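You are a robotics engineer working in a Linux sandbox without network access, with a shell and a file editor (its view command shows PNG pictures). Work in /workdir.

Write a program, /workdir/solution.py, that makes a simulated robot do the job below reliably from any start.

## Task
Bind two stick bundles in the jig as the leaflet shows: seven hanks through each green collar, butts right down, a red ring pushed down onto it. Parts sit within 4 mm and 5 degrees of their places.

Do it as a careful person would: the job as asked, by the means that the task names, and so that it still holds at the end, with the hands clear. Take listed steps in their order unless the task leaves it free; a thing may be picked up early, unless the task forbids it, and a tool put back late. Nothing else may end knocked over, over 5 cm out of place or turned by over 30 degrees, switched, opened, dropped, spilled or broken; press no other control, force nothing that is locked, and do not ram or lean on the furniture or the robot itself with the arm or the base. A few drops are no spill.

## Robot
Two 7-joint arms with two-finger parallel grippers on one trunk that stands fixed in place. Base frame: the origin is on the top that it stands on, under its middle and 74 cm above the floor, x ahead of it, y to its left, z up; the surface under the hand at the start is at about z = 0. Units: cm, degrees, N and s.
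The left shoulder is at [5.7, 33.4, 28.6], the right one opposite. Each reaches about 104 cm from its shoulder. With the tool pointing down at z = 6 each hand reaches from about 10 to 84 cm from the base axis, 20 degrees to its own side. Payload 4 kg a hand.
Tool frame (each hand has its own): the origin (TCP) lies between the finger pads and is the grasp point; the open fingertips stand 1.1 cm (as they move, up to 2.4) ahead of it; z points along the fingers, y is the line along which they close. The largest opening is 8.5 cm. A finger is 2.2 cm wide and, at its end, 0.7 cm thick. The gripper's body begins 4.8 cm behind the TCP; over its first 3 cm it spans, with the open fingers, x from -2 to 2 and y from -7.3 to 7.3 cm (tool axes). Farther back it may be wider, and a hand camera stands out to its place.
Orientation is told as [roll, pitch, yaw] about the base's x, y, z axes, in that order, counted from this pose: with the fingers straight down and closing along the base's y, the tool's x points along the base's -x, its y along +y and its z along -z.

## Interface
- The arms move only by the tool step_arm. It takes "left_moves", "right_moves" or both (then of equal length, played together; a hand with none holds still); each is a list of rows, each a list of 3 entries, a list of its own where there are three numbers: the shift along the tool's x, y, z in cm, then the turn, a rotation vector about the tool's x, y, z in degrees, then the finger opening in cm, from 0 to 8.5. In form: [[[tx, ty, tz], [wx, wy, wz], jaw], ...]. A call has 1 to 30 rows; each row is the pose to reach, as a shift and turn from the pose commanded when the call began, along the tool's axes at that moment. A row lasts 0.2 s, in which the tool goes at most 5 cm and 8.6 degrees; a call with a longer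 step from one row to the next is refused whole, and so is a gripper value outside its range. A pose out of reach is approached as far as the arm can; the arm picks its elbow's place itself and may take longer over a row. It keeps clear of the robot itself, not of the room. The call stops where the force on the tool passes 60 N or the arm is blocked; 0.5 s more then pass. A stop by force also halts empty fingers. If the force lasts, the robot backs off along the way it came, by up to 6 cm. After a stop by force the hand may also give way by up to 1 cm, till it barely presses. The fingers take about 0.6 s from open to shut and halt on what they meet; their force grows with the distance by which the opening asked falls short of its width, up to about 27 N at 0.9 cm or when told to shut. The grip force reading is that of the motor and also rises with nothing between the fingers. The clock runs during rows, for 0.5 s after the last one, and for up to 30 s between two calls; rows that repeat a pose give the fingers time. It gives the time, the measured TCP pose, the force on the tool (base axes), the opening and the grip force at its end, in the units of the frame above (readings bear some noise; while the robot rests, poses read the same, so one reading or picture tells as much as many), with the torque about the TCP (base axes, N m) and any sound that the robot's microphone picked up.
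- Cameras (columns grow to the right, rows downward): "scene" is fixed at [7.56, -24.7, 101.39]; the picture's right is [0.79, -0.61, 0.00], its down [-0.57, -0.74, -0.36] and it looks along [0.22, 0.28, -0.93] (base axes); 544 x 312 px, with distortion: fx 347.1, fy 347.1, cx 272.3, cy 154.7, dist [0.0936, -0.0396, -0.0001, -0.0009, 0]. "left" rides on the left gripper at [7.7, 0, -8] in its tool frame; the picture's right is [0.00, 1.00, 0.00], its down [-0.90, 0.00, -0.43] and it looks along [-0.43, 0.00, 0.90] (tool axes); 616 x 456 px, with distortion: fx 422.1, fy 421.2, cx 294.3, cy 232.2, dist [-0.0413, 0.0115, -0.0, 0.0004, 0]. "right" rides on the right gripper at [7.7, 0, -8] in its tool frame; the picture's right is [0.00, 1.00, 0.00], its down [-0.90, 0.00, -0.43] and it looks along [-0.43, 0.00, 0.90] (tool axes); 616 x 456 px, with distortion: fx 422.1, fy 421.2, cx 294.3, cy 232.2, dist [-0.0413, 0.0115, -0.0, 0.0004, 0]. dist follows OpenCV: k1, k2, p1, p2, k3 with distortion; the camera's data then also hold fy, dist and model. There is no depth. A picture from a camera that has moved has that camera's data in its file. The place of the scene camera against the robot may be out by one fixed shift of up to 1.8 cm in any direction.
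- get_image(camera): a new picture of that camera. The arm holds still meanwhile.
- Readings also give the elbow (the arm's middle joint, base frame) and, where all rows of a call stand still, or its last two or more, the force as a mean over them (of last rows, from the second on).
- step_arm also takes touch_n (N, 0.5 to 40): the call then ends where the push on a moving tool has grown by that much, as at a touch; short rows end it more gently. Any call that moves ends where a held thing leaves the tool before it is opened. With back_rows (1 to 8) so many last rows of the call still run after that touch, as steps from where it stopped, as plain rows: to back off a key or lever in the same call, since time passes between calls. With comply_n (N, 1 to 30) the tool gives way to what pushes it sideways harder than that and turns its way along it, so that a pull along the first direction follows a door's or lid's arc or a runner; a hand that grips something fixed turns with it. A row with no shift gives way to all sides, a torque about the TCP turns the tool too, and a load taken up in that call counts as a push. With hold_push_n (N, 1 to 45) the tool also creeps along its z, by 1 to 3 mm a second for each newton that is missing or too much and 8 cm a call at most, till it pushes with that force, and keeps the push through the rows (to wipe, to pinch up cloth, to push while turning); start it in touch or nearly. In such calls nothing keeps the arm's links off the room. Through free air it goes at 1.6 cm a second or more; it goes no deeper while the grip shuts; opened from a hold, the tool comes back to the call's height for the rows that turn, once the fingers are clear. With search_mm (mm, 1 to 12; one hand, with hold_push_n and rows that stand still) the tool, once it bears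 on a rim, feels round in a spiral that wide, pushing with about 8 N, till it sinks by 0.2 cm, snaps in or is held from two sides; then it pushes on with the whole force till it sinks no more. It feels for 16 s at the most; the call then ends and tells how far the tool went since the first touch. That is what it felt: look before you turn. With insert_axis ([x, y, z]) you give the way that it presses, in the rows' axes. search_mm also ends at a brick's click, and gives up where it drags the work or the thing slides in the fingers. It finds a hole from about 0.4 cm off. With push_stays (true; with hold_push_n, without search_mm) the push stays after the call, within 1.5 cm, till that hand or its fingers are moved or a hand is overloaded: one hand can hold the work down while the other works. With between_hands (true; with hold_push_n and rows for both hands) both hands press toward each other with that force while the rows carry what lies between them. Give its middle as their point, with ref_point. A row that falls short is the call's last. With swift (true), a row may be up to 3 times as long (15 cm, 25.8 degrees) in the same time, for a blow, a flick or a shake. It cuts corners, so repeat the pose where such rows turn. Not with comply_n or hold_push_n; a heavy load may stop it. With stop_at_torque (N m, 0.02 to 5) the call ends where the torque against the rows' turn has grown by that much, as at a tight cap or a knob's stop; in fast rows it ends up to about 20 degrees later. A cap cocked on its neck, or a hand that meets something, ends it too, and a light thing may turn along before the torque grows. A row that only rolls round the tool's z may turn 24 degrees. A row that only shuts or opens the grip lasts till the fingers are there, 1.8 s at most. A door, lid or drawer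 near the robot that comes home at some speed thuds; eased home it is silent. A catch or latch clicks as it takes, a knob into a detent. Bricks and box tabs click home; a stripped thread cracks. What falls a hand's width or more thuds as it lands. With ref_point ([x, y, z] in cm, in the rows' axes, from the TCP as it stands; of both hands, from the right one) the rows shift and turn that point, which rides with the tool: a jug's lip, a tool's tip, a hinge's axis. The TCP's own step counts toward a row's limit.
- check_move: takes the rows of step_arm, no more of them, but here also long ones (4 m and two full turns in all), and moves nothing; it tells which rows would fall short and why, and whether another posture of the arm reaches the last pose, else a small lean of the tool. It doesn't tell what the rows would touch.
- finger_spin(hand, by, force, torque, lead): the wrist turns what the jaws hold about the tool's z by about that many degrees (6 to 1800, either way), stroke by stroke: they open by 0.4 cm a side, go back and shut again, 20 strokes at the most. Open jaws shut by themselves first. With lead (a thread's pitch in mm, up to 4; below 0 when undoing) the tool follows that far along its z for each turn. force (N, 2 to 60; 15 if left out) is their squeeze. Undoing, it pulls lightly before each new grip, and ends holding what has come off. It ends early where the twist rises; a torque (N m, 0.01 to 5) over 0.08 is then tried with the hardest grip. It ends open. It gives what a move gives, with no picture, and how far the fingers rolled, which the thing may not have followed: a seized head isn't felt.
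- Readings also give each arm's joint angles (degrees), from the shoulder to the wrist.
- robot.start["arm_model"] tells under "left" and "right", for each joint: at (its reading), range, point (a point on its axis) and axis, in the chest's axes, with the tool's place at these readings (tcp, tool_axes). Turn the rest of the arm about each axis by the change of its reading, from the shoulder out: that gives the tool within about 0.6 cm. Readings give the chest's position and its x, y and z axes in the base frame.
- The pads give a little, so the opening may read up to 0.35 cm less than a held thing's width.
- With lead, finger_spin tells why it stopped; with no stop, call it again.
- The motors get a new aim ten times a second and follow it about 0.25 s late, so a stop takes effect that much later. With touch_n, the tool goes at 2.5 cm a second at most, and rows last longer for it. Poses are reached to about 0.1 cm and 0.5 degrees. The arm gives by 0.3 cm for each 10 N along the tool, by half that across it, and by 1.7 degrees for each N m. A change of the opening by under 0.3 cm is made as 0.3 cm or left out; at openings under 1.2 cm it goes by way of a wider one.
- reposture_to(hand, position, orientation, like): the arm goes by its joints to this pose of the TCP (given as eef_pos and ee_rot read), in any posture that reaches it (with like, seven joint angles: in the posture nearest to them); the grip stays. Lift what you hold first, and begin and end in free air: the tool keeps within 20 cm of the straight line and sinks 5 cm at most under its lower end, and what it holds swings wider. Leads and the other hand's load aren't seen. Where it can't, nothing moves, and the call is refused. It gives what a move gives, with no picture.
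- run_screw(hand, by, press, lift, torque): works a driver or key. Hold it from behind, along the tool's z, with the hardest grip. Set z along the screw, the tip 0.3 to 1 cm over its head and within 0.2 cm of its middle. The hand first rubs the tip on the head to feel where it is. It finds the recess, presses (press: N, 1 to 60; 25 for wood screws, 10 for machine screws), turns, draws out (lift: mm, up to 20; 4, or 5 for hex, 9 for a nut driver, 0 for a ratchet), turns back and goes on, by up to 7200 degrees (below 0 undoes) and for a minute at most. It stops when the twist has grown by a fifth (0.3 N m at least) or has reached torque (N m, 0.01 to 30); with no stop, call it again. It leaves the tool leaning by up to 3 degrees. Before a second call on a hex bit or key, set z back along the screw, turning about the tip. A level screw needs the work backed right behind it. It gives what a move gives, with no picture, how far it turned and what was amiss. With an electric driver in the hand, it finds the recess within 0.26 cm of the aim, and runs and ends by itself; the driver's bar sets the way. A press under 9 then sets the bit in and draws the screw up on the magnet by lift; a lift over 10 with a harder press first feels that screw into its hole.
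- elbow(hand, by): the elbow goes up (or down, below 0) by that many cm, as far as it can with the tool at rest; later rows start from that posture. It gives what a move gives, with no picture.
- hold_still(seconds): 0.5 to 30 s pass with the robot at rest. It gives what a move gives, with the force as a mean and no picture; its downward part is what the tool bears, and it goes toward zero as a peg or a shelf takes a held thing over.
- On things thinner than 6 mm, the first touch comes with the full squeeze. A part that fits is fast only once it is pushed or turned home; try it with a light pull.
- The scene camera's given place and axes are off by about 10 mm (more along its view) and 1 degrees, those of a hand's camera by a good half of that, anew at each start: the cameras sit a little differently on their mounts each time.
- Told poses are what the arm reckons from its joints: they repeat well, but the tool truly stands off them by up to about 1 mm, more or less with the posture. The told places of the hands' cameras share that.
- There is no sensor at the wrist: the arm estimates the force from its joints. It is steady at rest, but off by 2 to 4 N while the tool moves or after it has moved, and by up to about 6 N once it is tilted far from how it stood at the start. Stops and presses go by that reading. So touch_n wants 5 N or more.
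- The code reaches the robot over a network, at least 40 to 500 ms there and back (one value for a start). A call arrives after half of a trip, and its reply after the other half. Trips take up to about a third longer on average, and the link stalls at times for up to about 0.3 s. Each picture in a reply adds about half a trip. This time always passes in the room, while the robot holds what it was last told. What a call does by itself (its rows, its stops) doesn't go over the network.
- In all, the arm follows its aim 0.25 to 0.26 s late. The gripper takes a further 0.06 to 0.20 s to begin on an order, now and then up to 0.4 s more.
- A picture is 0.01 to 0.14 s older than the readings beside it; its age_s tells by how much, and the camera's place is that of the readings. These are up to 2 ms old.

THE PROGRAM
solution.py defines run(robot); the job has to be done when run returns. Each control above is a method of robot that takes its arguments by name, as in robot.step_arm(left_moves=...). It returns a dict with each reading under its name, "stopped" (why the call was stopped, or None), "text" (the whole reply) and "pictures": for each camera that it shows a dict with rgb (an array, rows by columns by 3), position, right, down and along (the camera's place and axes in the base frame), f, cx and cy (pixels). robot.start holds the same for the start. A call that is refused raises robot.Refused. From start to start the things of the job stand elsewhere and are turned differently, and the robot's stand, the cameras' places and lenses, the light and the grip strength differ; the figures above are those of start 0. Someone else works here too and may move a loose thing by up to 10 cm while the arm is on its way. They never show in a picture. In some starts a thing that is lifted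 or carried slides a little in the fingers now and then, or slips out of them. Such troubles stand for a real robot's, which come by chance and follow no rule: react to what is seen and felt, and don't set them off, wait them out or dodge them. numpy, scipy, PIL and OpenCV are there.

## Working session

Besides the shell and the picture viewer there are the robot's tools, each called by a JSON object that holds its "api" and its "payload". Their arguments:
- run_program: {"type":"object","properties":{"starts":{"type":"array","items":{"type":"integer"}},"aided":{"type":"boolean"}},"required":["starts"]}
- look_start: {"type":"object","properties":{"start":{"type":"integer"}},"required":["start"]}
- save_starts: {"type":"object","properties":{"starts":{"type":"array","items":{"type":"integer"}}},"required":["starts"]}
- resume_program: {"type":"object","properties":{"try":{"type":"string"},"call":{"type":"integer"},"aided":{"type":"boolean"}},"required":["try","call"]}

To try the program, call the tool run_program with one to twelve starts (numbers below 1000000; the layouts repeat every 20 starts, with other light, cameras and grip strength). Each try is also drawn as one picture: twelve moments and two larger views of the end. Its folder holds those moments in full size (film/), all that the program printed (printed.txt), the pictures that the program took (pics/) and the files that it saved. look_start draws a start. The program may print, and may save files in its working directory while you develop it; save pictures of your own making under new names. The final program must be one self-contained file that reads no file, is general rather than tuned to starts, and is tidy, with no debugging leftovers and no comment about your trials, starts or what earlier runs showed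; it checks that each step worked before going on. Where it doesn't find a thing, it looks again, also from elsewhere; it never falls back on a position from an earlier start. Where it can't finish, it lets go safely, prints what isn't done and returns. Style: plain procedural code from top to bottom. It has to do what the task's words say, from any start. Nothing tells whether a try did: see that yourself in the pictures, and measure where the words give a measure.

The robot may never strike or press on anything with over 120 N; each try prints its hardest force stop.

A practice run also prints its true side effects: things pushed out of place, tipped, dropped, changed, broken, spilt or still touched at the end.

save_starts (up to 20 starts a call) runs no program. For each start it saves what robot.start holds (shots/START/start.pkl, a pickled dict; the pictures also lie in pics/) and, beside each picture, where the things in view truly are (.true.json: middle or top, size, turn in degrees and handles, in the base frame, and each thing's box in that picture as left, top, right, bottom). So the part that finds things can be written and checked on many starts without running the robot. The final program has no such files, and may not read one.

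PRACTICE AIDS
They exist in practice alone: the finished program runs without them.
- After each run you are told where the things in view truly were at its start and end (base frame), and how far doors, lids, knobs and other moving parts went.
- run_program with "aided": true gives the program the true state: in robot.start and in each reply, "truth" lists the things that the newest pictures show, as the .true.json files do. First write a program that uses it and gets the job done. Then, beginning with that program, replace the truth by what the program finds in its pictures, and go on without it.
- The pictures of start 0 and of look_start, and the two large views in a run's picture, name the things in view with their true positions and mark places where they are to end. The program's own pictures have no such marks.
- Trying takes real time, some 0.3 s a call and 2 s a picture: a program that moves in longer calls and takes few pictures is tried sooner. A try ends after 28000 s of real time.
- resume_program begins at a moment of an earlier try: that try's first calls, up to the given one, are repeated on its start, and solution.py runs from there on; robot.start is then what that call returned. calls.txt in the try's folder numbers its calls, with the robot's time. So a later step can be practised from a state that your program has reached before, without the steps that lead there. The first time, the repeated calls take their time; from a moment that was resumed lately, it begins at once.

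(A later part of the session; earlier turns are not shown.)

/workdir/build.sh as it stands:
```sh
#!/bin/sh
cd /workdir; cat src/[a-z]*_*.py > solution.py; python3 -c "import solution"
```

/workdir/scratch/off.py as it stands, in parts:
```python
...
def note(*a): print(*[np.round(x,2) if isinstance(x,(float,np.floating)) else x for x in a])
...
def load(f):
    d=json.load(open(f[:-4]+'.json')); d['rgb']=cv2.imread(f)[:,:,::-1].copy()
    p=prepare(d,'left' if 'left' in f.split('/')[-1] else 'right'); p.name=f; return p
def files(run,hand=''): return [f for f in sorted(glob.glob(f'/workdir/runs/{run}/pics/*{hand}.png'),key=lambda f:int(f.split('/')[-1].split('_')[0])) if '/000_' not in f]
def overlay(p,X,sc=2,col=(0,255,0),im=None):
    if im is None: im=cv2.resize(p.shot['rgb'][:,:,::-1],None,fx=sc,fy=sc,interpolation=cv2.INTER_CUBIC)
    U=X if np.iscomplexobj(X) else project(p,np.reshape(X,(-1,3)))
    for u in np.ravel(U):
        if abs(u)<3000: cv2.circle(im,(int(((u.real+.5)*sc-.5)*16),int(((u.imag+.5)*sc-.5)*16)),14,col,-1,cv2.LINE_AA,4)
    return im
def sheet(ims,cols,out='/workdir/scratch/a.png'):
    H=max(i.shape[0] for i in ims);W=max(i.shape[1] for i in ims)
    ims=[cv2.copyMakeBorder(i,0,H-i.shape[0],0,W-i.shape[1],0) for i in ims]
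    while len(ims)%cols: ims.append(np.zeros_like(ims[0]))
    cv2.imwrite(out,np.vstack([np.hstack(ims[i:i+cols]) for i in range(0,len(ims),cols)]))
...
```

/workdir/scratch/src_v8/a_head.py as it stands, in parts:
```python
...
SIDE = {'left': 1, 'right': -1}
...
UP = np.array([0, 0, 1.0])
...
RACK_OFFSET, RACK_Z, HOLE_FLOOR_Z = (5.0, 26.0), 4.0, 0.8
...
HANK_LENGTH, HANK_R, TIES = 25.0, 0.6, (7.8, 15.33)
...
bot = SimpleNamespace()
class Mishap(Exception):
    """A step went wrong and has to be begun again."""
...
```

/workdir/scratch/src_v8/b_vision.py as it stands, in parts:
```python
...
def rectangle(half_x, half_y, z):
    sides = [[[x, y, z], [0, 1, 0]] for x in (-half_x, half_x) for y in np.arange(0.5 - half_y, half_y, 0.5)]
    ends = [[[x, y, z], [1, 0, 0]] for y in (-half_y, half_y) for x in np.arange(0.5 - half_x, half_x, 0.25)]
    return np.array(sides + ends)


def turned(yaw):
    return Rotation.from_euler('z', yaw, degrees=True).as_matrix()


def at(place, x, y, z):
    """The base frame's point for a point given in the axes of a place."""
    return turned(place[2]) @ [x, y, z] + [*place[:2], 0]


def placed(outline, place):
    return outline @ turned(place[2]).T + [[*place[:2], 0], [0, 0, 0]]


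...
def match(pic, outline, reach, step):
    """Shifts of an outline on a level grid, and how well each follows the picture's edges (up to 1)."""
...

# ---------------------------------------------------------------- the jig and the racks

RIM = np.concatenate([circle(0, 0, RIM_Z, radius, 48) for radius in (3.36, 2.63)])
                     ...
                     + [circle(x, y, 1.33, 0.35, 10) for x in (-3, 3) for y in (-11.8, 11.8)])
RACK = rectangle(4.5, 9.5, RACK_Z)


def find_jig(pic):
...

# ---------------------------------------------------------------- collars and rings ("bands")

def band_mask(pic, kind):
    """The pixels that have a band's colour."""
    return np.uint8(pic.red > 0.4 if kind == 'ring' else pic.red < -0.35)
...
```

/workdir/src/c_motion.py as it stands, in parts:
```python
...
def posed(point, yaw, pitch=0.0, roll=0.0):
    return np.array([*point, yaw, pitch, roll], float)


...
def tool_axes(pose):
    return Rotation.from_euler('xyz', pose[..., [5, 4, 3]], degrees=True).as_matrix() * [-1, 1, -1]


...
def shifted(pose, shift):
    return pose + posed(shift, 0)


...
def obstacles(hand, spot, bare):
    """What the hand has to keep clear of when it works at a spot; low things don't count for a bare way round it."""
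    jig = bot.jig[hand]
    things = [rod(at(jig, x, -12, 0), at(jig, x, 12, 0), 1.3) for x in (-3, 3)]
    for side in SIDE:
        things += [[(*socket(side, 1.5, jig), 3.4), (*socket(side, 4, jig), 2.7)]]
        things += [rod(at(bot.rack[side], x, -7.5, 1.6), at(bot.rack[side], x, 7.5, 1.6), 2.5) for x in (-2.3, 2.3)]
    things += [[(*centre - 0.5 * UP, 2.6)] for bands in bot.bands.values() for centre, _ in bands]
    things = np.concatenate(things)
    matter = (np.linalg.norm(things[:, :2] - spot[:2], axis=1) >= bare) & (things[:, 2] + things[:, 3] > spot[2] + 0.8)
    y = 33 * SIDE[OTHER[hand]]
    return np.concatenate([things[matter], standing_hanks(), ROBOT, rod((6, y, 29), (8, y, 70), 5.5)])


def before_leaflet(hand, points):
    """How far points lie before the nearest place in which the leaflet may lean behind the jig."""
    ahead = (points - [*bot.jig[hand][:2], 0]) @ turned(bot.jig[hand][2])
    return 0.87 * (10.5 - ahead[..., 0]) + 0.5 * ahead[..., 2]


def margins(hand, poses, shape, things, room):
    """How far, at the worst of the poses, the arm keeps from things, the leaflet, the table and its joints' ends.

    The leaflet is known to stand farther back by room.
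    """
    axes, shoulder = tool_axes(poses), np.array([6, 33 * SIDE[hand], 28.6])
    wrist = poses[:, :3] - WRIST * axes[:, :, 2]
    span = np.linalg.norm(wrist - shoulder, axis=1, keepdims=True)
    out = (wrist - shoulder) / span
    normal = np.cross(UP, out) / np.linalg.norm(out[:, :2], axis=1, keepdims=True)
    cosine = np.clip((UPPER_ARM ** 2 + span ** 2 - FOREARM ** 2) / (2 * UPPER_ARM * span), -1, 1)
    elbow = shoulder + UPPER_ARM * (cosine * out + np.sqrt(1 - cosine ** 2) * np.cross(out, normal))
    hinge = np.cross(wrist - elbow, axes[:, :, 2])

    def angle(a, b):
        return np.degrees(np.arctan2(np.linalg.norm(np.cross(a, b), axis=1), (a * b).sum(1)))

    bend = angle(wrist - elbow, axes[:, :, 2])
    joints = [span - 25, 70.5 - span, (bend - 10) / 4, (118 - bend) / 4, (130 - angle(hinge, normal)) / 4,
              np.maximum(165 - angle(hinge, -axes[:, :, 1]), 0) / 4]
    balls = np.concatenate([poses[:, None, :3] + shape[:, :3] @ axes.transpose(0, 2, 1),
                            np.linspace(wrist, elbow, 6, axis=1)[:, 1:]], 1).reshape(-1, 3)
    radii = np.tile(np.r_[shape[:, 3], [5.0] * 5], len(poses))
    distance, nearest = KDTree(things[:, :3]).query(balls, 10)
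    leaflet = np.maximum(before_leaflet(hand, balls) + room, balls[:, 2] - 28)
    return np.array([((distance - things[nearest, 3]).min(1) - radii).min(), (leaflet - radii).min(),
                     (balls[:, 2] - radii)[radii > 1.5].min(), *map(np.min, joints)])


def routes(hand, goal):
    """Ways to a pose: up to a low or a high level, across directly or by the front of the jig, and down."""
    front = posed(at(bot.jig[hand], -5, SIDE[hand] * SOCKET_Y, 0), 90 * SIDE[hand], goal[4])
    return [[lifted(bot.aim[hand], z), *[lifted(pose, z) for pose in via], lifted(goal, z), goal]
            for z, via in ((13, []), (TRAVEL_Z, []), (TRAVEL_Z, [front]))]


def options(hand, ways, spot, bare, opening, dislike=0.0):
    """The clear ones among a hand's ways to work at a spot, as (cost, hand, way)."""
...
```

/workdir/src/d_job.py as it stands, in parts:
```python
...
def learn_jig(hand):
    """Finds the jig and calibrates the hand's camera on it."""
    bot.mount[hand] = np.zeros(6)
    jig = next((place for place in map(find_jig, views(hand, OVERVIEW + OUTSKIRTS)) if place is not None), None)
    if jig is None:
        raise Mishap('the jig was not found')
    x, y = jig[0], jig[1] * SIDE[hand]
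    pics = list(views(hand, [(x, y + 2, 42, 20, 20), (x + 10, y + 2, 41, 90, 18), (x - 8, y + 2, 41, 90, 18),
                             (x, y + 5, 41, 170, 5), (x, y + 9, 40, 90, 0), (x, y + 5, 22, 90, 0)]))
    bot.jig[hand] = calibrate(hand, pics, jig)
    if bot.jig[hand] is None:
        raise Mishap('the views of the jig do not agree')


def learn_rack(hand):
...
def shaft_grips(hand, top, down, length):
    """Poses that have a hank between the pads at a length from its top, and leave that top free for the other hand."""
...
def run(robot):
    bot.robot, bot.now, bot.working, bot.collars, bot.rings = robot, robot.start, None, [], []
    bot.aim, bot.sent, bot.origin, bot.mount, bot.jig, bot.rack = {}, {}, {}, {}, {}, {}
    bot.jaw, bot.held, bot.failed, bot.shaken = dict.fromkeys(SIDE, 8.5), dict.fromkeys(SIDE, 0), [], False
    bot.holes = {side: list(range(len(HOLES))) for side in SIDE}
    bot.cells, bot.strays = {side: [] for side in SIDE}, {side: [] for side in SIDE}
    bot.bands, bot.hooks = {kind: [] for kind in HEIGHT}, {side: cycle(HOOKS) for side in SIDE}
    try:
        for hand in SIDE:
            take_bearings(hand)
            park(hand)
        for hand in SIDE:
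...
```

```bash
cd /workdir && cp -r src scratch/src_v9 && python3 - <<'E'
import re
p='src/b_vision.py'; s=open(p).read()
s=s.replace('''# ---------------------------------------------------------------- the jig and the racks
''','''# ---------------------------------------------------------------- the jig, the racks and the leaflet
''')
s=s.replace('''RACK = rectangle(4.5, 9.5, RACK_Z)
''','''RACK = rectangle(4.5, 9.5, RACK_Z)
LEAFLET_FOOT = np.array([[[0, y, 0.2], [0, 1, 0]] for y in range(-12, 13)])
''')
s=s.replace('''

# ---------------------------------------------------------------- collars and rings ("bands")
''','''

def find_leaflet(pics, jig):
    """How far behind the jig the leaflet's foot runs and how it slants, or None."""
    def behind(turn):
        tries = [match(pic, placed(placed(LEAFLET_FOOT, (21, 0, turn)), jig), (10, 0), 0.1) for pic in pics]
        score = sum(score for _, score in tries).ravel()
        return score.max(), 21 + tries[0][0][score.argmax(), 0, 0], -np.tan(np.radians(turn))

    score, *line = max(map(behind, np.arange(-20, 20.1, 0.5)))
    note('EVENT leaflet', score, *line)
    return line if score > 2.2 else None


# ---------------------------------------------------------------- collars and rings ("bands")
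''')
open(p,'w').write(s)
E
cat > scratch/t16.py <<'E'
import sys; sys.path.insert(0,'/workdir/scratch')
from off import *
import off, os, warnings, time; warnings.simplefilter('ignore')
from multiprocessing import Pool
runs=pickle.load(open('scratch/layouts.pkl','rb'))
def one(a):
    k,(r,st)=a
    vars(bot).update(st)
    out=[]; im=None
    for hand in SIDE:
        pics=[load(f) for f in files(r,hand)[1:7]]
        jig=bot.jig[hand]
        N=[]; off.note=lambda *a:N.append(a)
        t=time.time(); line=find_leaflet(pics,jig)
        out.append('%.2f %.1f %+.2f'%N[0][1:]+f' {time.time()-t:.1f}s')
        if hand=='left':
            p=load(files(r,hand)[0]); d,s=N[0][2:]
            pts=[at(jig,d+s*y+z*0.577,y,z) for y in np.arange(-24,24.1,1) for z in (0,)]+[at(jig,d+s*y+z*0.577,y,z) for y in np.arange(-24,24.1,3) for z in (5,10,15)]
            im=cv2.resize(overlay(p,np.array(pts),1),None,fx=.62,fy=.62,interpolation=cv2.INTER_AREA)
    return f'{k:2d} {r} '+' | '.join(out), im
with Pool(6) as P:
    R=P.map(one,[(k,v[0]) for k,v in sorted(runs.items())])
for l,_ in R: print(l)
sheet([i for _,i in R],5)
E
time python3 scratch/t16.py
```

```text
 0 031_start160 2.94 22.6 -0.01 2.5s | 3.75 22.7 -0.01 2.2s
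 1 038_start161 3.55 17.1 +0.20 2.3s | 3.38 17.1 +0.20 2.8s
 2 038_start162 4.09 18.0 +0.08 2.4s | 4.38 17.9 +0.07 1.9s
 3 038_start163 1.77 24.8 -0.28 2.5s | 2.55 25.0 -0.28 2.6s
 4 038_start164 4.69 12.5 +0.04 2.5s | 4.66 12.4 +0.04 2.3s
 5 038_start165 4.09 18.3 +0.02 2.3s | 4.33 18.3 +0.02 2.9s
 6 038_start166 4.55 14.8 +0.01 2.6s | 4.92 14.8 +0.01 2.7s
 7 041_start167 4.41 15.3 -0.22 2.5s | 5.33 15.3 -0.22 2.7s
 8 041_start168 4.56 18.4 +0.32 2.5s | 4.51 18.5 +0.32 2.0s
 9 031_start149 5.07 12.4 -0.07 2.7s | 4.96 12.4 -0.06 2.9s
10 031_start150 4.32 16.0 +0.06 2.5s | 4.29 16.0 +0.06 2.8s
11 031_start151 4.21 19.0 -0.18 2.6s | 4.22 19.0 -0.18 2.0s
12 031_start152 4.02 18.8 -0.15 2.6s | 4.24 18.8 -0.14 2.2s
13 031_start153 4.89 15.3 -0.10 2.4s | 4.87 15.4 -0.10 2.9s
14 031_start154 4.61 14.7 +0.02 2.7s | 4.38 14.7 +0.02 2.7s
15 031_start155 5.13 14.8 +0.31 2.5s | 4.32 14.9 +0.32 2.8s
16 031_start156 3.36 22.6 -0.18 2.7s | 2.91 22.7 -0.17 2.4s
17 031_start157 4.46 17.7 -0.00 2.6s | 4.38 17.7 -0.01 1.4s
18 041_start178 3.76 21.2 -0.15 1.1s | 3.86 21.3 -0.14 0.8s
19 041_start179 4.61 16.6 -0.03 1.1s | 4.90 16.6 -0.03 0.8s
real	0m20.675s
user	0m39.380s
sys	0m1.169s
```

View /workdir/scratch/a.png

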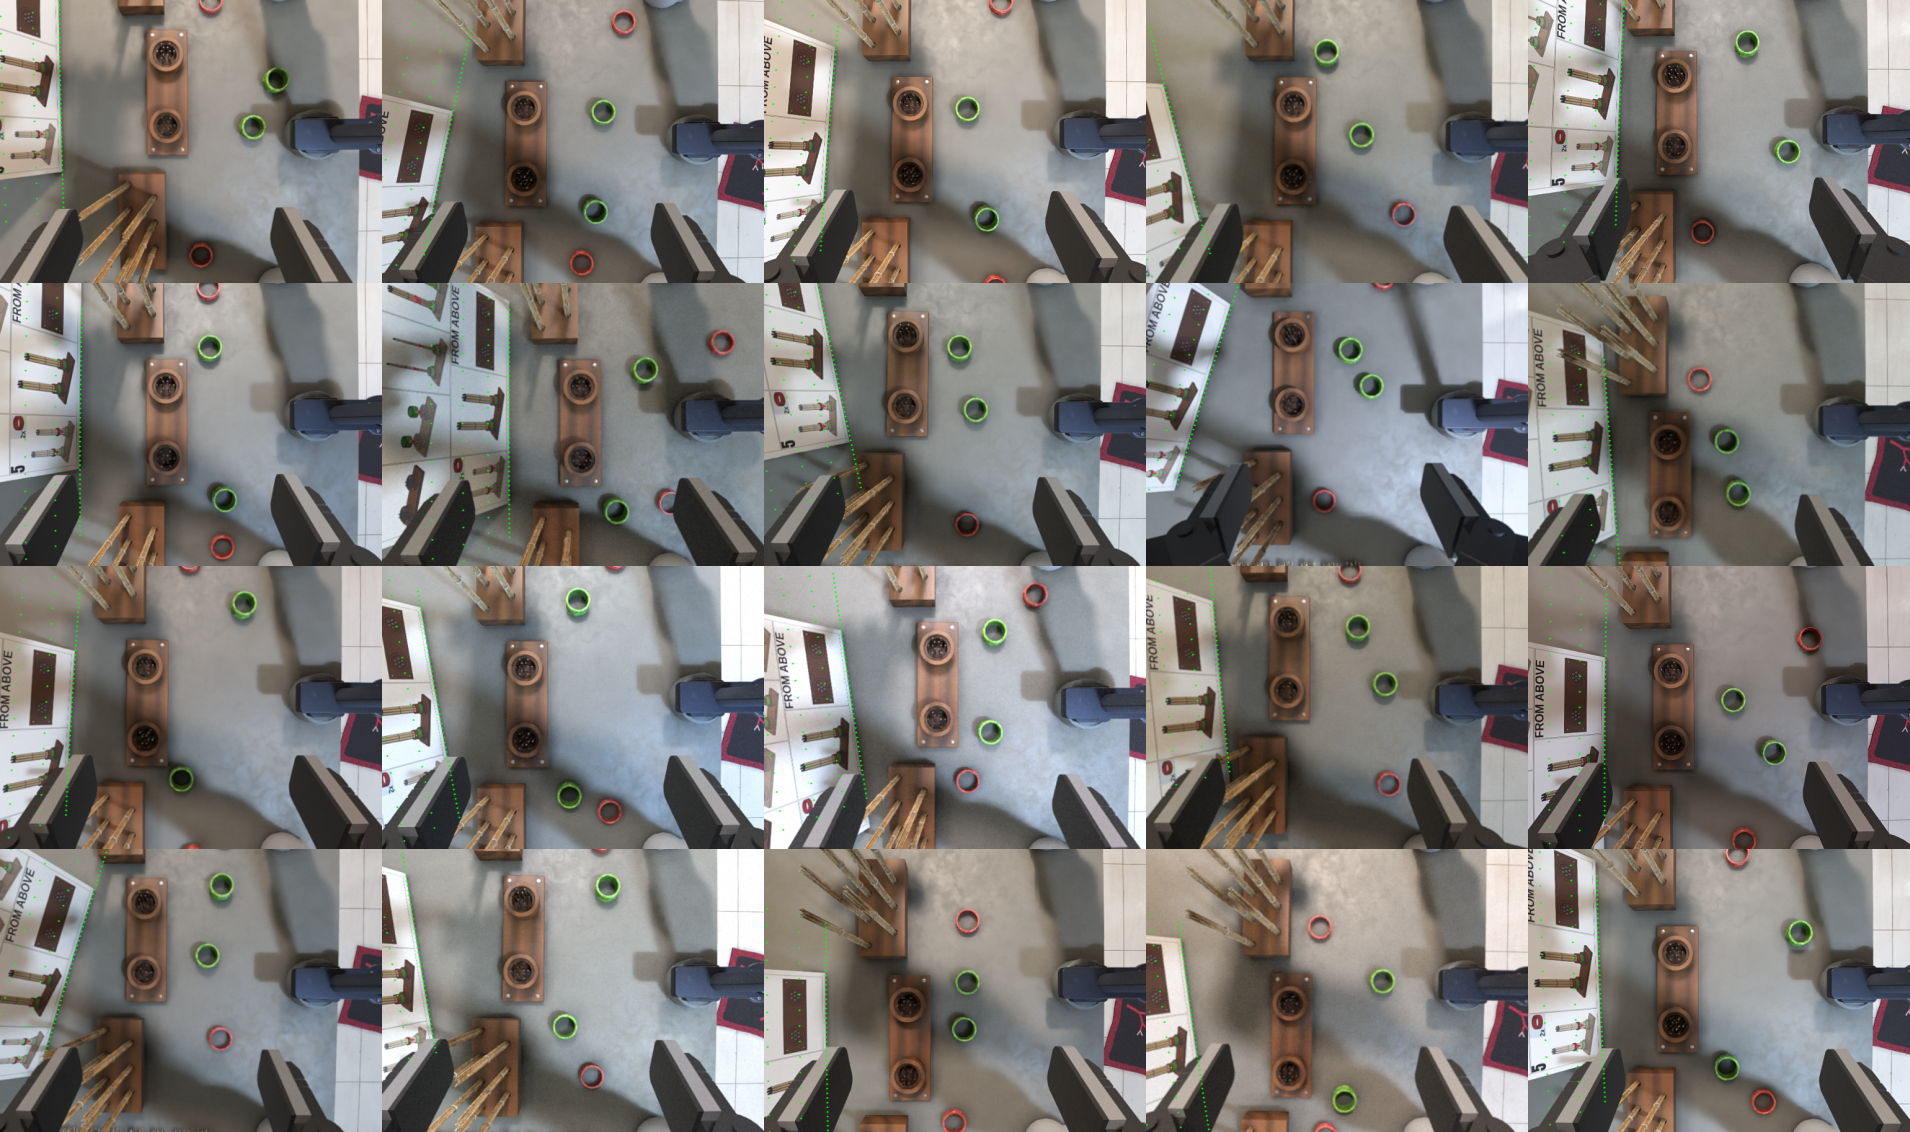

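```bash
cd /workdir && python3 - <<'E'
p='src/c_motion.py'; s=open(p).read()
old=s[s.index('def before_leaflet'):s.index('def margins')]
s=s.replace(old,'''def before_leaflet(hand, points):
    """How far points lie before the leaflet that leans behind the jig; unseen, it is taken to stand close by."""
    ahead = (points - [*bot.jig[hand][:2], 0]) @ turned(bot.jig[hand][2])
    distance, slant = bot.leaflet
    return 0.87 * (np.maximum(distance + slant * ahead[..., 1] - 1, 10.5) - ahead[..., 0]) + 0.5 * ahead[..., 2]


''')
open(p,'w').write(s)
p='src/d_job.py'; s=open(p).read()
s=s.replace('''    """Finds the jig and calibrates the hand's camera on it."""''','''    """Finds the jig and the leaflet behind it, and calibrates the hand's camera on the jig."""''')
s=s.replace('''        raise Mishap('the views of the jig do not agree')
''','''        raise Mishap('the views of the jig do not agree')
    bot.leaflet = find_leaflet(pics, bot.jig[hand]) or bot.leaflet
''')
s=s.replace('''    bot.aim, bot.sent, bot.origin, bot.mount, bot.jig, bot.rack = {}, {}, {}, {}, {}, {}
''','''    bot.aim, bot.sent, bot.origin, bot.mount, bot.jig, bot.rack, bot.leaflet = {}, {}, {}, {}, {}, {}, (0, 0)
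''')
open(p,'w').write(s)
E
for r in 066_start280 066_start285; do grep -n "EVENT found\|MISHAP\|# state" runs/$r/log.txt | tail -22 | cut -c1-170; done
```

```text
385:       # state 321 add_hank ('left',)
405:       # state 337 add_hank ('left',)
425:       # state 353 add_hank ('left',)
444: 804.1 MISHAP add_hank left test lean
475: 860.2 EVENT found (array([41.03,  6.36,  0.29]), array([-1.  ,  0.03,  0.01]))
510:       # state 421 add_hank ('left',)
530:       # state 437 add_hank ('left',)
549:1011.3 MISHAP add_hank left test lean
578:1062.9 EVENT found (array([51.21,  5.79,  0.74]), array([-0.53, -0.85,  0.  ]))
579:1062.9 MISHAP add_hank left a fallen hank could not be reached
612:1114.2 EVENT found (array([51.19,  5.85,  0.86]), array([-0.53, -0.85,  0.  ]))
613:1114.2 MISHAP add_hank left a fallen hank could not be reached
649:1174.9 EVENT found (array([51.16,  5.81,  0.96]), array([-0.53, -0.85, -0.  ]))
650:1174.9 MISHAP add_hank left a fallen hank could not be reached
685:1233.7 EVENT found (array([51.18,  5.82,  0.95]), array([-0.53, -0.85, -0.01]))
686:1233.7 MISHAP add_hank left a fallen hank could not be reached
721:1293.0 EVENT found (array([51.18,  5.83,  0.95]), array([-0.53, -0.85, -0.  ]))
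722:1293.0 MISHAP add_hank left a fallen hank could not be reached
757:1354.2 EVENT found (array([51.18,  5.83,  0.92]), array([-0.53, -0.85, -0.  ]))
758:1354.2 MISHAP add_hank left a fallen hank could not be reached
791:1405.8 EVENT found (array([51.19,  5.83,  0.86]), array([-0.53, -0.85, -0.  ]))
792:1405.8 MISHAP add_hank left a fallen hank could not be reached
367:       # state 296 add_hank ('right',)
391: 666.7 EVENT found (array([11.02,  0.58,  0.45]), array([ 0.78, -0.63,  0.08]))
427:       # state 344 add_hank ('right',)
447:       # state 360 add_hank ('right',)
467:       # state 376 add_hank ('right',)
487:       # state 392 add_hank ('right',)
507:       # state 408 add_hank ('right',)
526: 938.0 MISHAP add_hank right test lean
554: 991.9 EVENT found (array([ 21.98, -15.34,   0.77]), array([ 0.99,  0.12, -0.02]))
561:1003.9 MISHAP add_hank right the fingers met something beside a fallen hank
593:1062.8 EVENT found (array([ 22.07, -15.36,   0.67]), array([ 0.99,  0.12, -0.  ]))
594:1062.8 MISHAP add_hank right a fallen hank could not be reached
626:1120.7 EVENT found (array([ 22.05, -15.38,   0.62]), array([ 0.99,  0.12, -0.01]))
633:1132.5 MISHAP add_hank right the fingers met something beside a fallen hank
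667:1198.0 EVENT found (array([ 22.07, -15.36,   0.64]), array([ 0.99,  0.12, -0.01]))
668:1198.0 MISHAP add_hank right a fallen hank could not be reached
700:1254.1 EVENT found (array([ 22.06, -15.36,   0.69]), array([ 0.99,  0.12, -0.01]))
707:1266.2 MISHAP add_hank right the fingers met something beside a fallen hank
739:1324.5 EVENT found (array([ 22.04, -15.37,   0.62]), array([ 0.99,  0.12, -0.01]))
746:1336.8 MISHAP add_hank right the fingers met something beside a fallen hank
780:1398.8 EVENT found (array([ 22.08, -15.37,   0.7 ]), array([ 0.99,  0.12, -0.01]))
781:1398.8 MISHAP add_hank right a fallen hank could not be reached
```

```bash
cd /workdir && cat scratch/resume.py; cat scratch/ev.sh; cat scratch/body.txt; cat scratch/zz_drop_all.py scratch/zz_drop_hanks.py scratch/zz_drop_bands.py
```

```text
"""usage: resume.py RUN N BODY (N: state or picture number) -> writes src/zz_test.py"""
import pickle,sys,base64
run,n,body=sys.argv[1],int(sys.argv[2]),sys.argv[3]
st=pickle.load(open(f'/workdir/runs/{run}/states.pkl','rb'))
if n in st: s=st[n]
else:
    shot=[x for x in pickle.load(open(f'/workdir/runs/{run}/shots.pkl','rb')) if x['n']==n][0]
    s=pickle.dumps({**pickle.loads(shot['state']),'now':shot['now']})
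open('/workdir/src/zz_test.py','w').write(f"DEV.resume, DEV.first = {base64.b64encode(s)!r}, {n}\ndef body():\n    "+body.replace('\\n','\n    ')+"\nDEV.body = body\n")
#!/bin/sh
for d in /workdir/runs/$1*; do echo "== $(basename $d) $(tail -1 $d/printed.txt)"; grep -v '^ *#' $d/log.txt | python3 -c "
import sys,re
for l in sys.stdin:
    w=l.split()
    if len(w)<2: continue
    n=[float(x) for x in re.findall(r'-?\d+\.?\d*',l)]
    show=False
    if any(k in l for k in ('MISHAP','Error','Refused','EVENT','ASTRAY')): show='slipped' not in l or not test
    elif 'CHECK' in l: l=l[:20]+l[l.find('(row'):]; show=False
    elif w[1]=='hank' and w[2]=='in': show='False' in l
    elif w[1]=='hank' and w[2]=='stayed': show=True
    elif w[1]=='hank': show=abs(n[1])>.9 or abs(n[2])>.6 or abs(n[4])>.5 or min(n[-2:])<6
    elif w[1]=='collar': show=max(abs(n[1]),abs(n[2]))>.12
    elif w[1]=='thread': show='False' in l
    elif w[1]=='ring': show=w[2]=='down' and abs(n[3])>.3 or w[2]=='height' and n[2]>.2 and abs(n[1]-6.5)>.4
    elif w[1]=='held': show=abs(n[4])>4 or n[5]<.6
    elif w[1]=='pick': show=n[-1]<.65 or n[6]<1
    test='test drop' in l
    if show: print(re.sub(r' +',' ',l.rstrip().replace('EVENT ','').replace('array','').replace('MISHAP','!').replace(',',''))[:130])
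"; done
side='left'
def truth(label):
    t=bot.robot.get_image(camera='scene')['truth']; c=np.array([34.5,-2.0]); out=[]
    for k in t:
        m=np.array(k['centre']); d=m[:2]-c
        if np.linalg.norm(d)<3: out.append((k['name'][:4] if 'name' in k else '', np.round(d,2).tolist()))
    note('T',label,out)
park(side); truth('before')
top = socket(side, BUNDLE_TOP_Z + 0.5); jaws(side,7.5)
for turn, across in ((90, 3.2), (0, 3.0)):
    pose = posed(top, work_yaw(side) + turn * SIDE[side])
    move(side, lifted(bot.aim[side], 32), lifted(pose, 32)); move(side, pose, step=0.6, touch=10)
    jaws(side, across); truth(f'{turn} shut'); jaws(side, 7.5); move(side, lifted(bot.aim[side], 32)); park(side); truth(f'{turn} open')
def test_drop(hand, w):
    caller = [f.name for f in traceback.extract_stack()]
    if caller[-3] == 'take_hank':
        return DEV.rng.integers(2, 14) if DEV.rng.random() < 0.2 else None
    if caller[-3] == 'pick_band' and DEV.rng.random() < 0.4:
        return DEV.rng.integers(1, 18)
DEV.drop = test_drop
def test_drop(hand, w):
    fresh = traceback.extract_stack()[-3].name == 'take_hank'
    return DEV.rng.choice([1, 2, 3, 4, 5, 6, 7, 8, 9, 10, 11, 12, 14, 16]) if fresh and DEV.rng.random() < 0.35 else None
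DEV.drop = test_drop
def test_drop(hand, w):
    caller = [f.name for f in traceback.extract_stack()]
    if caller[-3] == 'pick_band' and caller[-4] != 'lay_flat' and DEV.rng.random() < 0.4:
        return DEV.rng.integers(2, 18)
DEV.drop = test_drop
```

```bash
cd /workdir && cat > scratch/t17.py <<'E'
import sys,time; sys.path.insert(0,'/workdir/scratch')
from off import *
import warnings; warnings.simplefilter('ignore')
for run,n,side,top,down,leaf in (('066_start280',437,'left',(51.2,5.8,.8),(-.53,-.85,0),(22.6,-.01)),('066_start285',408,'right',(22.05,-15.36,.65),(.99,.12,0),(18.3,.02))):
    st=pickle.load(open(f'/workdir/runs/{run}/states.pkl','rb'))
    vars(bot).update(pickle.loads(st[n])); bot.holes[side].pop(0)
    print(bot.jig[side],bot.rack[side],bot.holes)
    for h in SIDE: bot.aim[h]=posed((38,42*SIDE[h],44),90*SIDE[h])
    top,down=np.array(top),np.array(down)/np.linalg.norm(down)
    for bot.leaflet in ((0,0),leaf):
        choices=[]
        for hand,length in product(SIDE,(12.5,10,15,17.5,20,22)):
            ways=[[*way,grip] for grip in shaft_grips(hand,top,down,length) for way in routes(hand,shifted(grip,-5*tool_axes(grip)[:,2]))]
            choices+=[(*c,length) for c in options(hand,ways,top+length*down-HANK_R*UP,0,3.0,abs(length-12)/8+4*(hand==side))]
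        print(run,bot.leaflet,len(choices))
        for c in sorted(choices,key=lambda c:c[0])[:4]: print('   %.1f'%c[0],c[1],c[3],c[2][-1])
E
python3 scratch/t17.py; sed -n 555,561p runs/066_start285/log.txt | cut -c1-200;  sed -n 627,633p runs/066_start285/log.txt | cut -c1-200; sed -n 701,707p runs/066_start285/log.txt | cut -c1-200
```

```text
[29.49 -9.17  0.07] [34.48 16.85  0.07] {'left': [], 'right': []}
066_start280 (0, 0) 0
066_start280 (22.6, -0.01) 197
   1.4 right 12.5 [  44.59   -4.81    2.6  -121.94    0.      0.  ]
   1.4 right 12.5 [  44.59   -4.81    2.6  -121.94    0.      0.  ]
   1.6 right 10 [  45.91   -2.69    2.6  -121.94    0.      0.  ]
   1.6 right 10 [  45.91   -2.69    2.6  -121.94    0.      0.  ]
[29.45  1.12 -0.17] [ 34.5  -24.97  -0.17] {'left': [1, 2, 3, 4, 5, 6], 'right': []}
066_start285 (0, 0) 2
   17.0 left 17.5 [ 39.42 -13.25   2.6    6.91   0.     0.  ]
   17.3 left 17.5 [ 39.42 -13.25   2.6    6.91   0.     0.  ]
066_start285 (18.3, 0.02) 50
   3.5 left 20 [ 41.9  -12.95   2.6    6.91   0.     0.  ]
   3.7 left 20 [ 41.9  -12.95   2.6    6.91   0.     0.  ]
   4.4 left 22 [ 43.89 -12.71   2.6    6.91   0.     0.  ]
   4.4 left 22 [ 43.5  -12.76   2.8  186.91  15.     0.  ]
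 991.9 way left 5 4 44.0 [ 39.38 -13.31   2.62   6.63   0.96   0.  ] 17.04
       #447 step right t993.8 [38.01, -42.0, 43.99] [0.1, -0.2, -90.1] F[1.3, 2.3, 0.2] w8.51 q[-18   3  -3  79   0  98 106] e[  8 -34  71]  
       #448 repo right t994.9 [38.01, -42.0, 43.99] [0.1, -0.2, -90.1] F[1.3, 2.2, 0.2] w8.51 q[-18   3  -3  79   0  98 106] e[  8 -34  71]  
       #449 step left t996.3 [38.03, 42.0, 44.03] [0.2, -0.1, 90.2] F[-1.2, 0.9, -1.1] w2.96 q[-17   3  -1  79   0  98 106] e[ 8 34 71]  
       #450 step left t1001.8 [39.45, -13.32, 7.66] [-0.1, 1.1, 6.6] F[0.0, 0.8, 0.4] w2.96 q[ 39  52 -28  75  24  59 103] e[32 13 55]  
       #451 step left t1003.9 [39.47, -13.32, 6.29] [-0.1, 1.1, 6.6] F[-0.1, 2.0, 0.8] w2.96 q[ 39  53 -28  76  25  57 102] e[32 12 54] stopped in row 6 (left hand): the force on the tool changed by a
1003.9 MISHAP add_hank right the fingers met something beside a fallen hank
1120.7 way left 2 4 44.0 [ 39.43 -13.28   2.61   6.92   0.36   0.  ] 20.05
       #497 step right t1122.6 [38.04, -42.0, 44.03] [-0.1, -0.1, -89.8] F[1.8, 1.9, 0.3] w8.51 q[-20   3  -5  79   0  98 106] e[  8 -34  71]  
       #498 repo right t1123.7 [38.04, -42.0, 44.03] [-0.1, -0.1, -89.8] F[1.7, 1.9, 0.4] w8.51 q[-20   3  -5  79   0  98 106] e[  8 -34  71]  
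       #499 step left t1124.8 [37.96, 42.0, 43.98] [-0.2, 0.0, 90.0] F[0.5, 0.5, -0.9] w2.96 q[-16   3   0  79   0  98 106] e[ 8 34 71]  
       #500 step left t1130.3 [39.45, -13.33, 7.66] [0.1, 0.4, 7.0] F[0.8, 0.2, -0.9] w2.96 q[ 39  52 -28  76  26  59 101] e[32 12 55]  
       #501 step left t1132.5 [39.51, -13.3, 6.32] [-0.2, 0.3, 7.0] F[-0.6, 0.9, 0.0] w2.96 q[ 39  53 -28  76  26  57 101] e[32 12 54] stopped in row 6 (left hand): the force on the tool changed by as
1132.5 MISHAP add_hank right the fingers met something beside a fallen hank
1254.1 way left 2 4 44.0 [ 39.44 -13.26   2.61   6.89   0.41   0.  ] 23.01
       #547 step right t1256.0 [38.02, -42.01, 44.01] [0.0, -0.1, -90.0] F[1.1, 1.3, -0.2] w8.51 q[-19   3  -3  79   0  98 106] e[  8 -34  71]  
       #548 repo right t1257.1 [38.02, -42.01, 44.01] [0.0, -0.1, -90.0] F[1.1, 1.3, -0.1] w8.51 q[-19   3  -3  79   0  98 106] e[  8 -34  71]  
       #549 step left t1258.2 [37.98, 41.97, 43.98] [-0.1, -0.1, 89.8] F[-0.3, -0.1, -1.6] w2.96 q[-16   3   0  79   0  98 106] e[ 8 34 71]  
       #550 step left t1263.9 [39.48, -13.23, 7.59] [0.1, 0.3, 7.0] F[-1.5, 0.4, -0.4] w2.96 q[ 39  52 -28  76  26  59 101] e[32 13 55]  
       #551 step left t1266.2 [39.45, -13.25, 6.12] [0.0, 0.4, 7.0] F[0.6, 2.0, 0.1] w2.96 q[ 39  53 -28  76  26  57 101] e[32 12 54] stopped in row 7 (left hand): the force on the tool changed by as 
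1266.2 MISHAP add_hank right the fingers met something beside a fallen hank
```

```bash
cd /workdir && python3 - <<'E'
p='src/c_motion.py'; s=open(p).read()
s=s.replace('''7.5, 1.6), 2.5) for x in (-2.3, 2.3)]
''','''7.5, 1.6), 2.5) for x in (-2.3, 2.3)]
        things += [[(*at(bot.rack[side], x, y, 3.2), 1.1) for x, y in product((-3.7, 3.7), (-8.7, 8.7))]]
''')
open(p,'w').write(s)
E
python3 scratch/t17.py
cat > scratch/t18.py <<'E'
# share of lying hanks that have a clear way, with and without the measured leaflet
import sys,time; sys.path.insert(0,'/workdir/scratch')
from off import *
import off, warnings; warnings.simplefilter('ignore')
from multiprocessing import Pool
off.note=lambda *a:None
runs=pickle.load(open('scratch/layouts.pkl','rb'))
def one(k):
    r,_=runs[k][-1]
    sts=[pickle.loads(s) for s in pickle.load(open(f'runs/{r}/states.pkl','rb')).values()]
    vars(bot).update(pickle.loads(pickle.dumps(sts[-1])))
    leaf=find_leaflet([load(f) for f in files(r,'right')[1:7]],bot.jig['right']) or (0,0)
    rng=np.random.default_rng(k); out=[]
    sts=[s for s in sts if len(s['collars'])==2 and sum(map(len,s['cells'].values()))<14]
    while len(out)<10:
        vars(bot).update(pickle.loads(pickle.dumps(sts[rng.integers(len(sts))])))
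        side=rng.choice(list(SIDE)); jig=bot.jig[side]
        butt=at(jig,rng.uniform(-10,8),SIDE[side]*rng.uniform(2,20),.6); a=rng.uniform(0,2*np.pi)
        down=np.array([np.cos(a),np.sin(a),0]); top=butt-25*down
        pts=np.linspace(top,butt,26); L=(pts-[*jig[:2],0])@turned(jig[2])
        if ((abs(L[:,0])<4.4)&(abs(L[:,1])<13.2)).any() or ((abs(L[:,0]-5)<5.1)&(abs(abs(L[:,1])-26)<10.1)).any(): continue
        if leaf[0] and (L[:,0]>leaf[0]+leaf[1]*L[:,1]).any() or np.linalg.norm(pts[:,:2],axis=1).min()<6.5: continue
        if min(np.linalg.norm(pts[:,:2]-[6,y],axis=1).min() for y in (-33,33))<6: continue
        for h in SIDE: bot.aim[h]=posed((38,42*SIDE[h],44),90*SIDE[h])
        row=[]
        for bot.leaflet in ((0,0),leaf):
            choices=[]
            for hand,length in product(SIDE,(12.5,10,15,17.5,20,22)):
                ways=[[*way,grip] for grip in shaft_grips(hand,top,down,length) for way in routes(hand,shifted(grip,-5*tool_axes(grip)[:,2]))]
                choices+=options(hand,ways,top+length*down-HANK_R*UP,0,3.0,abs(length-12)/8+4*(hand==side))
            row.append(min([c[0] for c in choices],default=99))
        out.append((k,*row,*L[0,:2],*L[-1,:2],leaf[0]))
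    return out
with Pool(6) as P: R=np.concatenate(P.map(one,range(20)))
print('no way',(R[:,1:3]==99).mean(0),'tight',(R[:,1:3]>12).mean(0))
print(np.round(R[R[:,2]>12],0))
E
time python3 scratch/t18.py
```

```text
[29.49 -9.17  0.07] [34.48 16.85  0.07] {'left': [], 'right': []}
066_start280 (0, 0) 0
066_start280 (22.6, -0.01) 197
   1.4 right 12.5 [  44.59   -4.81    2.6  -121.94    0.      0.  ]
   1.4 right 12.5 [  44.59   -4.81    2.6  -121.94    0.      0.  ]
   1.6 right 10 [  45.91   -2.69    2.6  -121.94    0.      0.  ]
   1.6 right 10 [  45.91   -2.69    2.6  -121.94    0.      0.  ]
[29.45  1.12 -0.17] [ 34.5  -24.97  -0.17] {'left': [1, 2, 3, 4, 5, 6], 'right': []}
066_start285 (0, 0) 0
066_start285 (18.3, 0.02) 39
   4.3 left 20 [ 41.9  -12.95   2.6    6.91   0.     0.  ]
   4.4 left 22 [ 43.89 -12.71   2.6    6.91   0.     0.  ]
   4.4 left 22 [ 43.5  -12.76   2.8  186.91  15.     0.  ]
   4.5 left 20 [ 41.9  -12.95   2.6    6.91   0.     0.  ]
no way [0.03 0.02] tight [0.04 0.03]
[[  2.  99.  99.  -5.  43.  -1.  18.  18.]
 [  8.  16.  16. -11. -42.  -2. -19.  18.]
 [  9.  99.  99.  -3. -40.  -5. -15.  12.]
 [ 15.  99.  99.  -9. -38.  -1. -14.  15.]
 [ 19.  99.  99.  -2. -40.  -1. -15.  17.]]
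real	1m29.932s
user	2m57.580s
sys	0m0.693s
```

```bash
cd /workdir && ./build.sh && python3 -m py_compile solution.py
```

```text
(no output)
```

{"api": "run_program", "payload": {"starts": [280,285,287,288], "aided": true}}

```text
start 280: the program ran to its end; ended at 1603 s after 718 calls; force stops 0; side effects: none; picture: runs/067_start280/film.png
truly, at the start (base frame, cm): palm stick hank middle [37.6, 24.5, 13.3], turned -90.0 degrees; palm stick hank middle [37.6, 19.5, 13.3], turned -90.0 degrees; palm stick hank middle [37.6, 14.5, 13.3], turned -90.0 degrees; palm stick hank middle [37.6, 9.5, 13.3], turned -90.0 degrees; palm stick hank middle [32.6, 22.0, 13.3], turned -90.0 degrees; palm stick hank middle [32.6, 17.0, 13.3], turned -90.0 degrees; palm stick hank middle [32.6, 12.0, 13.3], turned -90.0 degrees; green raffia collar middle [12.1, -1.6, 1.4], turned 6.0 degrees; red raffia ring middle [22.7, 25.0, 0.8], turned -13.0 degrees; palm stick hank middle [37.6, -27.5, 13.3], turned -90.0 degrees; palm stick hank middle [37.6, -32.5, 13.3], turned -90.0 degrees; palm stick hank middle [37.6, -37.5, 13.3], turned -90.0 degrees; palm stick hank middle [37.6, -42.5, 13.3], turned -90.0 degrees; palm stick hank middle [32.6, -30.0, 13.3], turned -90.0 degrees; palm stick hank middle [32.6, -35.0, 13.3], turned -90.0 degrees; palm stick hank middle [32.6, -40.0, 13.3], turned -90.0 degrees
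truly, at the end (base frame, cm): palm stick hank middle [28.1, -1.3, 13.7], turned 0.0 degrees; palm stick hank middle [29.5, -0.6, 13.7], turned -90.0 degrees; palm stick hank middle [30.7, -1.3, 13.7], turned -90.0 degrees; palm stick hank middle [29.5, -2.0, 13.7], turned -90.0 degrees; palm stick hank middle [28.3, -2.7, 13.7], turned -91.0 degrees; palm stick hank middle [29.5, -3.4, 13.7], turned -90.0 degrees; palm stick hank middle [30.7, -2.7, 13.7], turned -99.0 degrees; green raffia collar middle [29.5, -2.0, 4.8], turned -31.0 degrees; red raffia ring middle [29.4, -2.0, 7.0], turned -73.0 degrees; palm stick hank middle [29.5, -16.0, 13.7], turned -90.0 degrees; palm stick hank middle [30.8, -16.7, 13.7], turned -90.0 degrees; palm stick hank middle [29.5, -17.3, 13.7], turned -91.0 degrees; palm stick hank middle [28.5, -16.7, 13.7], turned -87.0 degrees; palm stick hank middle [30.6, -15.3, 13.7], turned -113.0 degrees; palm stick hank middle [29.5, -14.7, 13.7], turned -90.0 degrees; palm stick hank middle [28.3, -15.3, 13.7], turned -91.0 degrees
Both bundles are bound.

start 285: the program ran to its end; ended at 1852 s after 828 calls; force stops 0; side effects: none; picture: runs/067_start285/film.png
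truly, at the start (base frame, cm): palm stick hank middle [37.6, 34.5, 13.3], turned -90.0 degrees; palm stick hank middle [37.6, 29.5, 13.3], turned -90.0 degrees; palm stick hank middle [37.6, 24.5, 13.3], turned -90.0 degrees; palm stick hank middle [37.6, 19.5, 13.3], turned -90.0 degrees; palm stick hank middle [32.6, 32.0, 13.3], turned -90.0 degrees; palm stick hank middle [32.6, 27.0, 13.3], turned -90.0 degrees; palm stick hank middle [32.6, 22.0, 13.3], turned -90.0 degrees; green raffia collar middle [17.8, 16.8, 1.4], turned -32.0 degrees; red raffia ring middle [18.1, 27.1, 0.8], turned -165.0 degrees; palm stick hank middle [37.6, -17.5, 13.3], turned -90.0 degrees; palm stick hank middle [37.6, -22.5, 13.3], turned -90.0 degrees; palm stick hank middle [37.6, -27.5, 13.3], turned -90.0 degrees; palm stick hank middle [37.6, -32.5, 13.3], turned -90.0 degrees; palm stick hank middle [32.6, -20.0, 13.3], turned -90.0 degrees; palm stick hank middle [32.6, -25.0, 13.3], turned -90.0 degrees; palm stick hank middle [32.6, -30.0, 13.3], turned -90.0 degrees
truly, at the end (base frame, cm): palm stick hank middle [28.2, 8.7, 13.7], turned -92.0 degrees; palm stick hank middle [28.1, 7.3, 13.7], turned -90.0 degrees; palm stick hank middle [30.7, 8.7, 13.7], turned -120.0 degrees; palm stick hank middle [29.5, 8.0, 13.7], turned -90.0 degrees; palm stick hank middle [29.5, 9.4, 13.7], turned -90.0 degrees; palm stick hank middle [29.5, 6.6, 13.7], turned -90.0 degrees; palm stick hank middle [30.7, 7.3, 13.7], turned -89.0 degrees; green raffia collar middle [29.4, 8.0, 4.8], turned -31.0 degrees; red raffia ring middle [29.5, 8.0, 7.0], turned 121.0 degrees; palm stick hank middle [29.5, -6.0, 13.7], turned -90.0 degrees; palm stick hank middle [30.8, -6.6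, 13.7], turned -90.0 degrees; palm stick hank middle [29.5, -7.3, 13.7], turned -90.0 degrees; palm stick hank middle [28.3, -6.7, 13.7], turned -90.0 degrees; palm stick hank middle [30.8, -5.3, 13.7], turned -90.0 degrees; palm stick hank middle [29.5, -4.5, 13.7], turned -90.0 degrees; palm stick hank middle [28.4, -5.2, 13.7], turned -89.0 degrees
Both bundles are bound.

start 287: the program ran to its end; ended at 2036 s after 1014 calls; force stops 0; side effects: none; picture: runs/067_start287/film.png
truly, at the start (base frame, cm): palm stick hank middle [42.6, 24.5, 13.3], turned -90.0 degrees; palm stick hank middle [42.6, 19.5, 13.3], turned -90.0 degrees; palm stick hank middle [42.6, 14.5, 13.3], turned -90.0 degrees; palm stick hank middle [42.6, 9.5, 13.3], turned -90.0 degrees; palm stick hank middle [37.6, 22.0, 13.3], turned -90.0 degrees; palm stick hank middle [37.6, 17.0, 13.3], turned -90.0 degrees; palm stick hank middle [37.6, 12.0, 13.3], turned -90.0 degrees; green raffia collar middle [20.5, -1.5, 1.4], turned -37.0 degrees; red raffia ring middle [21.9, 22.2, 0.8], turned 3.0 degrees; palm stick hank middle [42.6, -27.5, 13.3], turned -90.0 degrees; palm stick hank middle [42.6, -32.5, 13.3], turned -90.0 degrees; palm stick hank middle [42.6, -37.5, 13.3], turned -90.0 degrees; palm stick hank middle [42.6, -42.5, 13.3], turned -90.0 degrees; palm stick hank middle [37.6, -30.0, 13.3], turned -90.0 degrees; palm stick hank middle [37.6, -35.0, 13.3], turned -90.0 degrees; palm stick hank middle [37.6, -40.0, 13.3], turned -90.0 degrees
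truly, at the end (base frame, cm): palm stick hank middle [33.2, -1.4, 13.7], turned -90.0 degrees; palm stick hank middle [34.4, -0.6, 13.7], turned -91.0 degrees; palm stick hank middle [35.7, -1.3, 13.7], turned 29.0 degrees; palm stick hank middle [34.5, -2.0, 13.7], turned -90.0 degrees; palm stick hank middle [33.2, -2.7, 13.7], turned -90.0 degrees; palm stick hank middle [34.5, -3.4, 13.7], turned -90.0 degrees; palm stick hank middle [35.6, -2.7, 13.7], turned -89.0 degrees; green raffia collar middle [34.5, -2.0, 4.8], turned -23.0 degrees; red raffia ring middle [34.5, -2.0, 7.0], turned -38.0 degrees; palm stick hank middle [34.5, -16.0, 13.7], turned -84.0 degrees; palm stick hank middle [33.3, -16.7, 13.7], turned -55.0 degrees; palm stick hank middle [34.5, -14.6, 13.7], turned -95.0 degrees; palm stick hank middle [33.3, -15.3, 13.7], turned -87.0 degrees; palm stick hank middle [35.8, -15.4, 13.7], turned -91.0 degrees; palm stick hank middle [35.8, -16.7, 13.7], turned -86.0 degrees; palm stick hank middle [34.4, -17.4, 13.7], turned -84.0 degrees
Both bundles are bound.

start 288: the program ran to its end; ended at 1867 s after 955 calls; force stops 0; side effects: none; picture: runs/067_start288/film.png
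truly, at the start (base frame, cm): palm stick hank middle [42.6, 24.5, 13.3], turned -90.0 degrees; palm stick hank middle [42.6, 19.5, 13.3], turned -90.0 degrees; palm stick hank middle [42.6, 14.5, 13.3], turned -90.0 degrees; palm stick hank middle [42.6, 9.5, 13.3], turned -90.0 degrees; palm stick hank middle [37.6, 22.0, 13.3], turned -90.0 degrees; palm stick hank middle [37.6, 17.0, 13.3], turned -90.0 degrees; palm stick hank middle [37.6, 12.0, 13.3], turned -90.0 degrees; green raffia collar middle [18.3, -5.9, 1.4], turned -144.0 degrees; red raffia ring middle [28.1, 18.2, 0.8], turned -38.0 degrees; palm stick hank middle [42.6, -27.5, 13.3], turned -90.0 degrees; palm stick hank middle [42.6, -32.5, 13.3], turned -90.0 degrees; palm stick hank middle [42.6, -37.5, 13.3], turned -90.0 degrees; palm stick hank middle [42.6, -42.5, 13.3], turned -90.0 degrees; palm stick hank middle [37.6, -30.0, 13.3], turned -90.0 degrees; palm stick hank middle [37.6, -35.0, 13.3], turned -90.0 degrees; palm stick hank middle [37.6, -40.0, 13.3], turned -90.0 degrees
truly, at the end (base frame, cm): palm stick hank middle [33.2, -1.3, 13.7], turned -89.0 degrees; palm stick hank middle [34.5, -0.6, 13.7], turned -88.0 degrees; palm stick hank middle [35.7, -1.3, 13.7], turned -125.0 degrees; palm stick hank middle [34.5, -2.0, 13.7], turned -90.0 degrees; palm stick hank middle [33.2, -2.7, 13.7], turned -86.0 degrees; palm stick hank middle [34.5, -3.4, 13.7], turned -86.0 degrees; palm stick hank middle [35.6, -2.7, 13.7], turned -90.0 degrees; green raffia collar middle [34.5, -2.0, 4.8], turned -147.0 degrees; red raffia ring middle [34.5, -2.0, 7.0], turned -117.0 degrees; palm stick hank middle [34.5, -16.0, 13.7], turned -91.0 degrees; palm stick hank middle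 [35.6, -16.6, 13.7], turned -87.0 degrees; palm stick hank middle [34.5, -14.6, 13.7], turned -88.0 degrees; palm stick hank middle [33.3, -16.7, 13.7], turned 60.0 degrees; palm stick hank middle [35.6, -15.3, 13.7], turned -89.0 degrees; palm stick hank middle [33.4, -15.3, 13.7], turned -28.0 degrees; palm stick hank middle [34.5, -17.4, 13.7], turned -91.0 degrees
Both bundles are bound.
```

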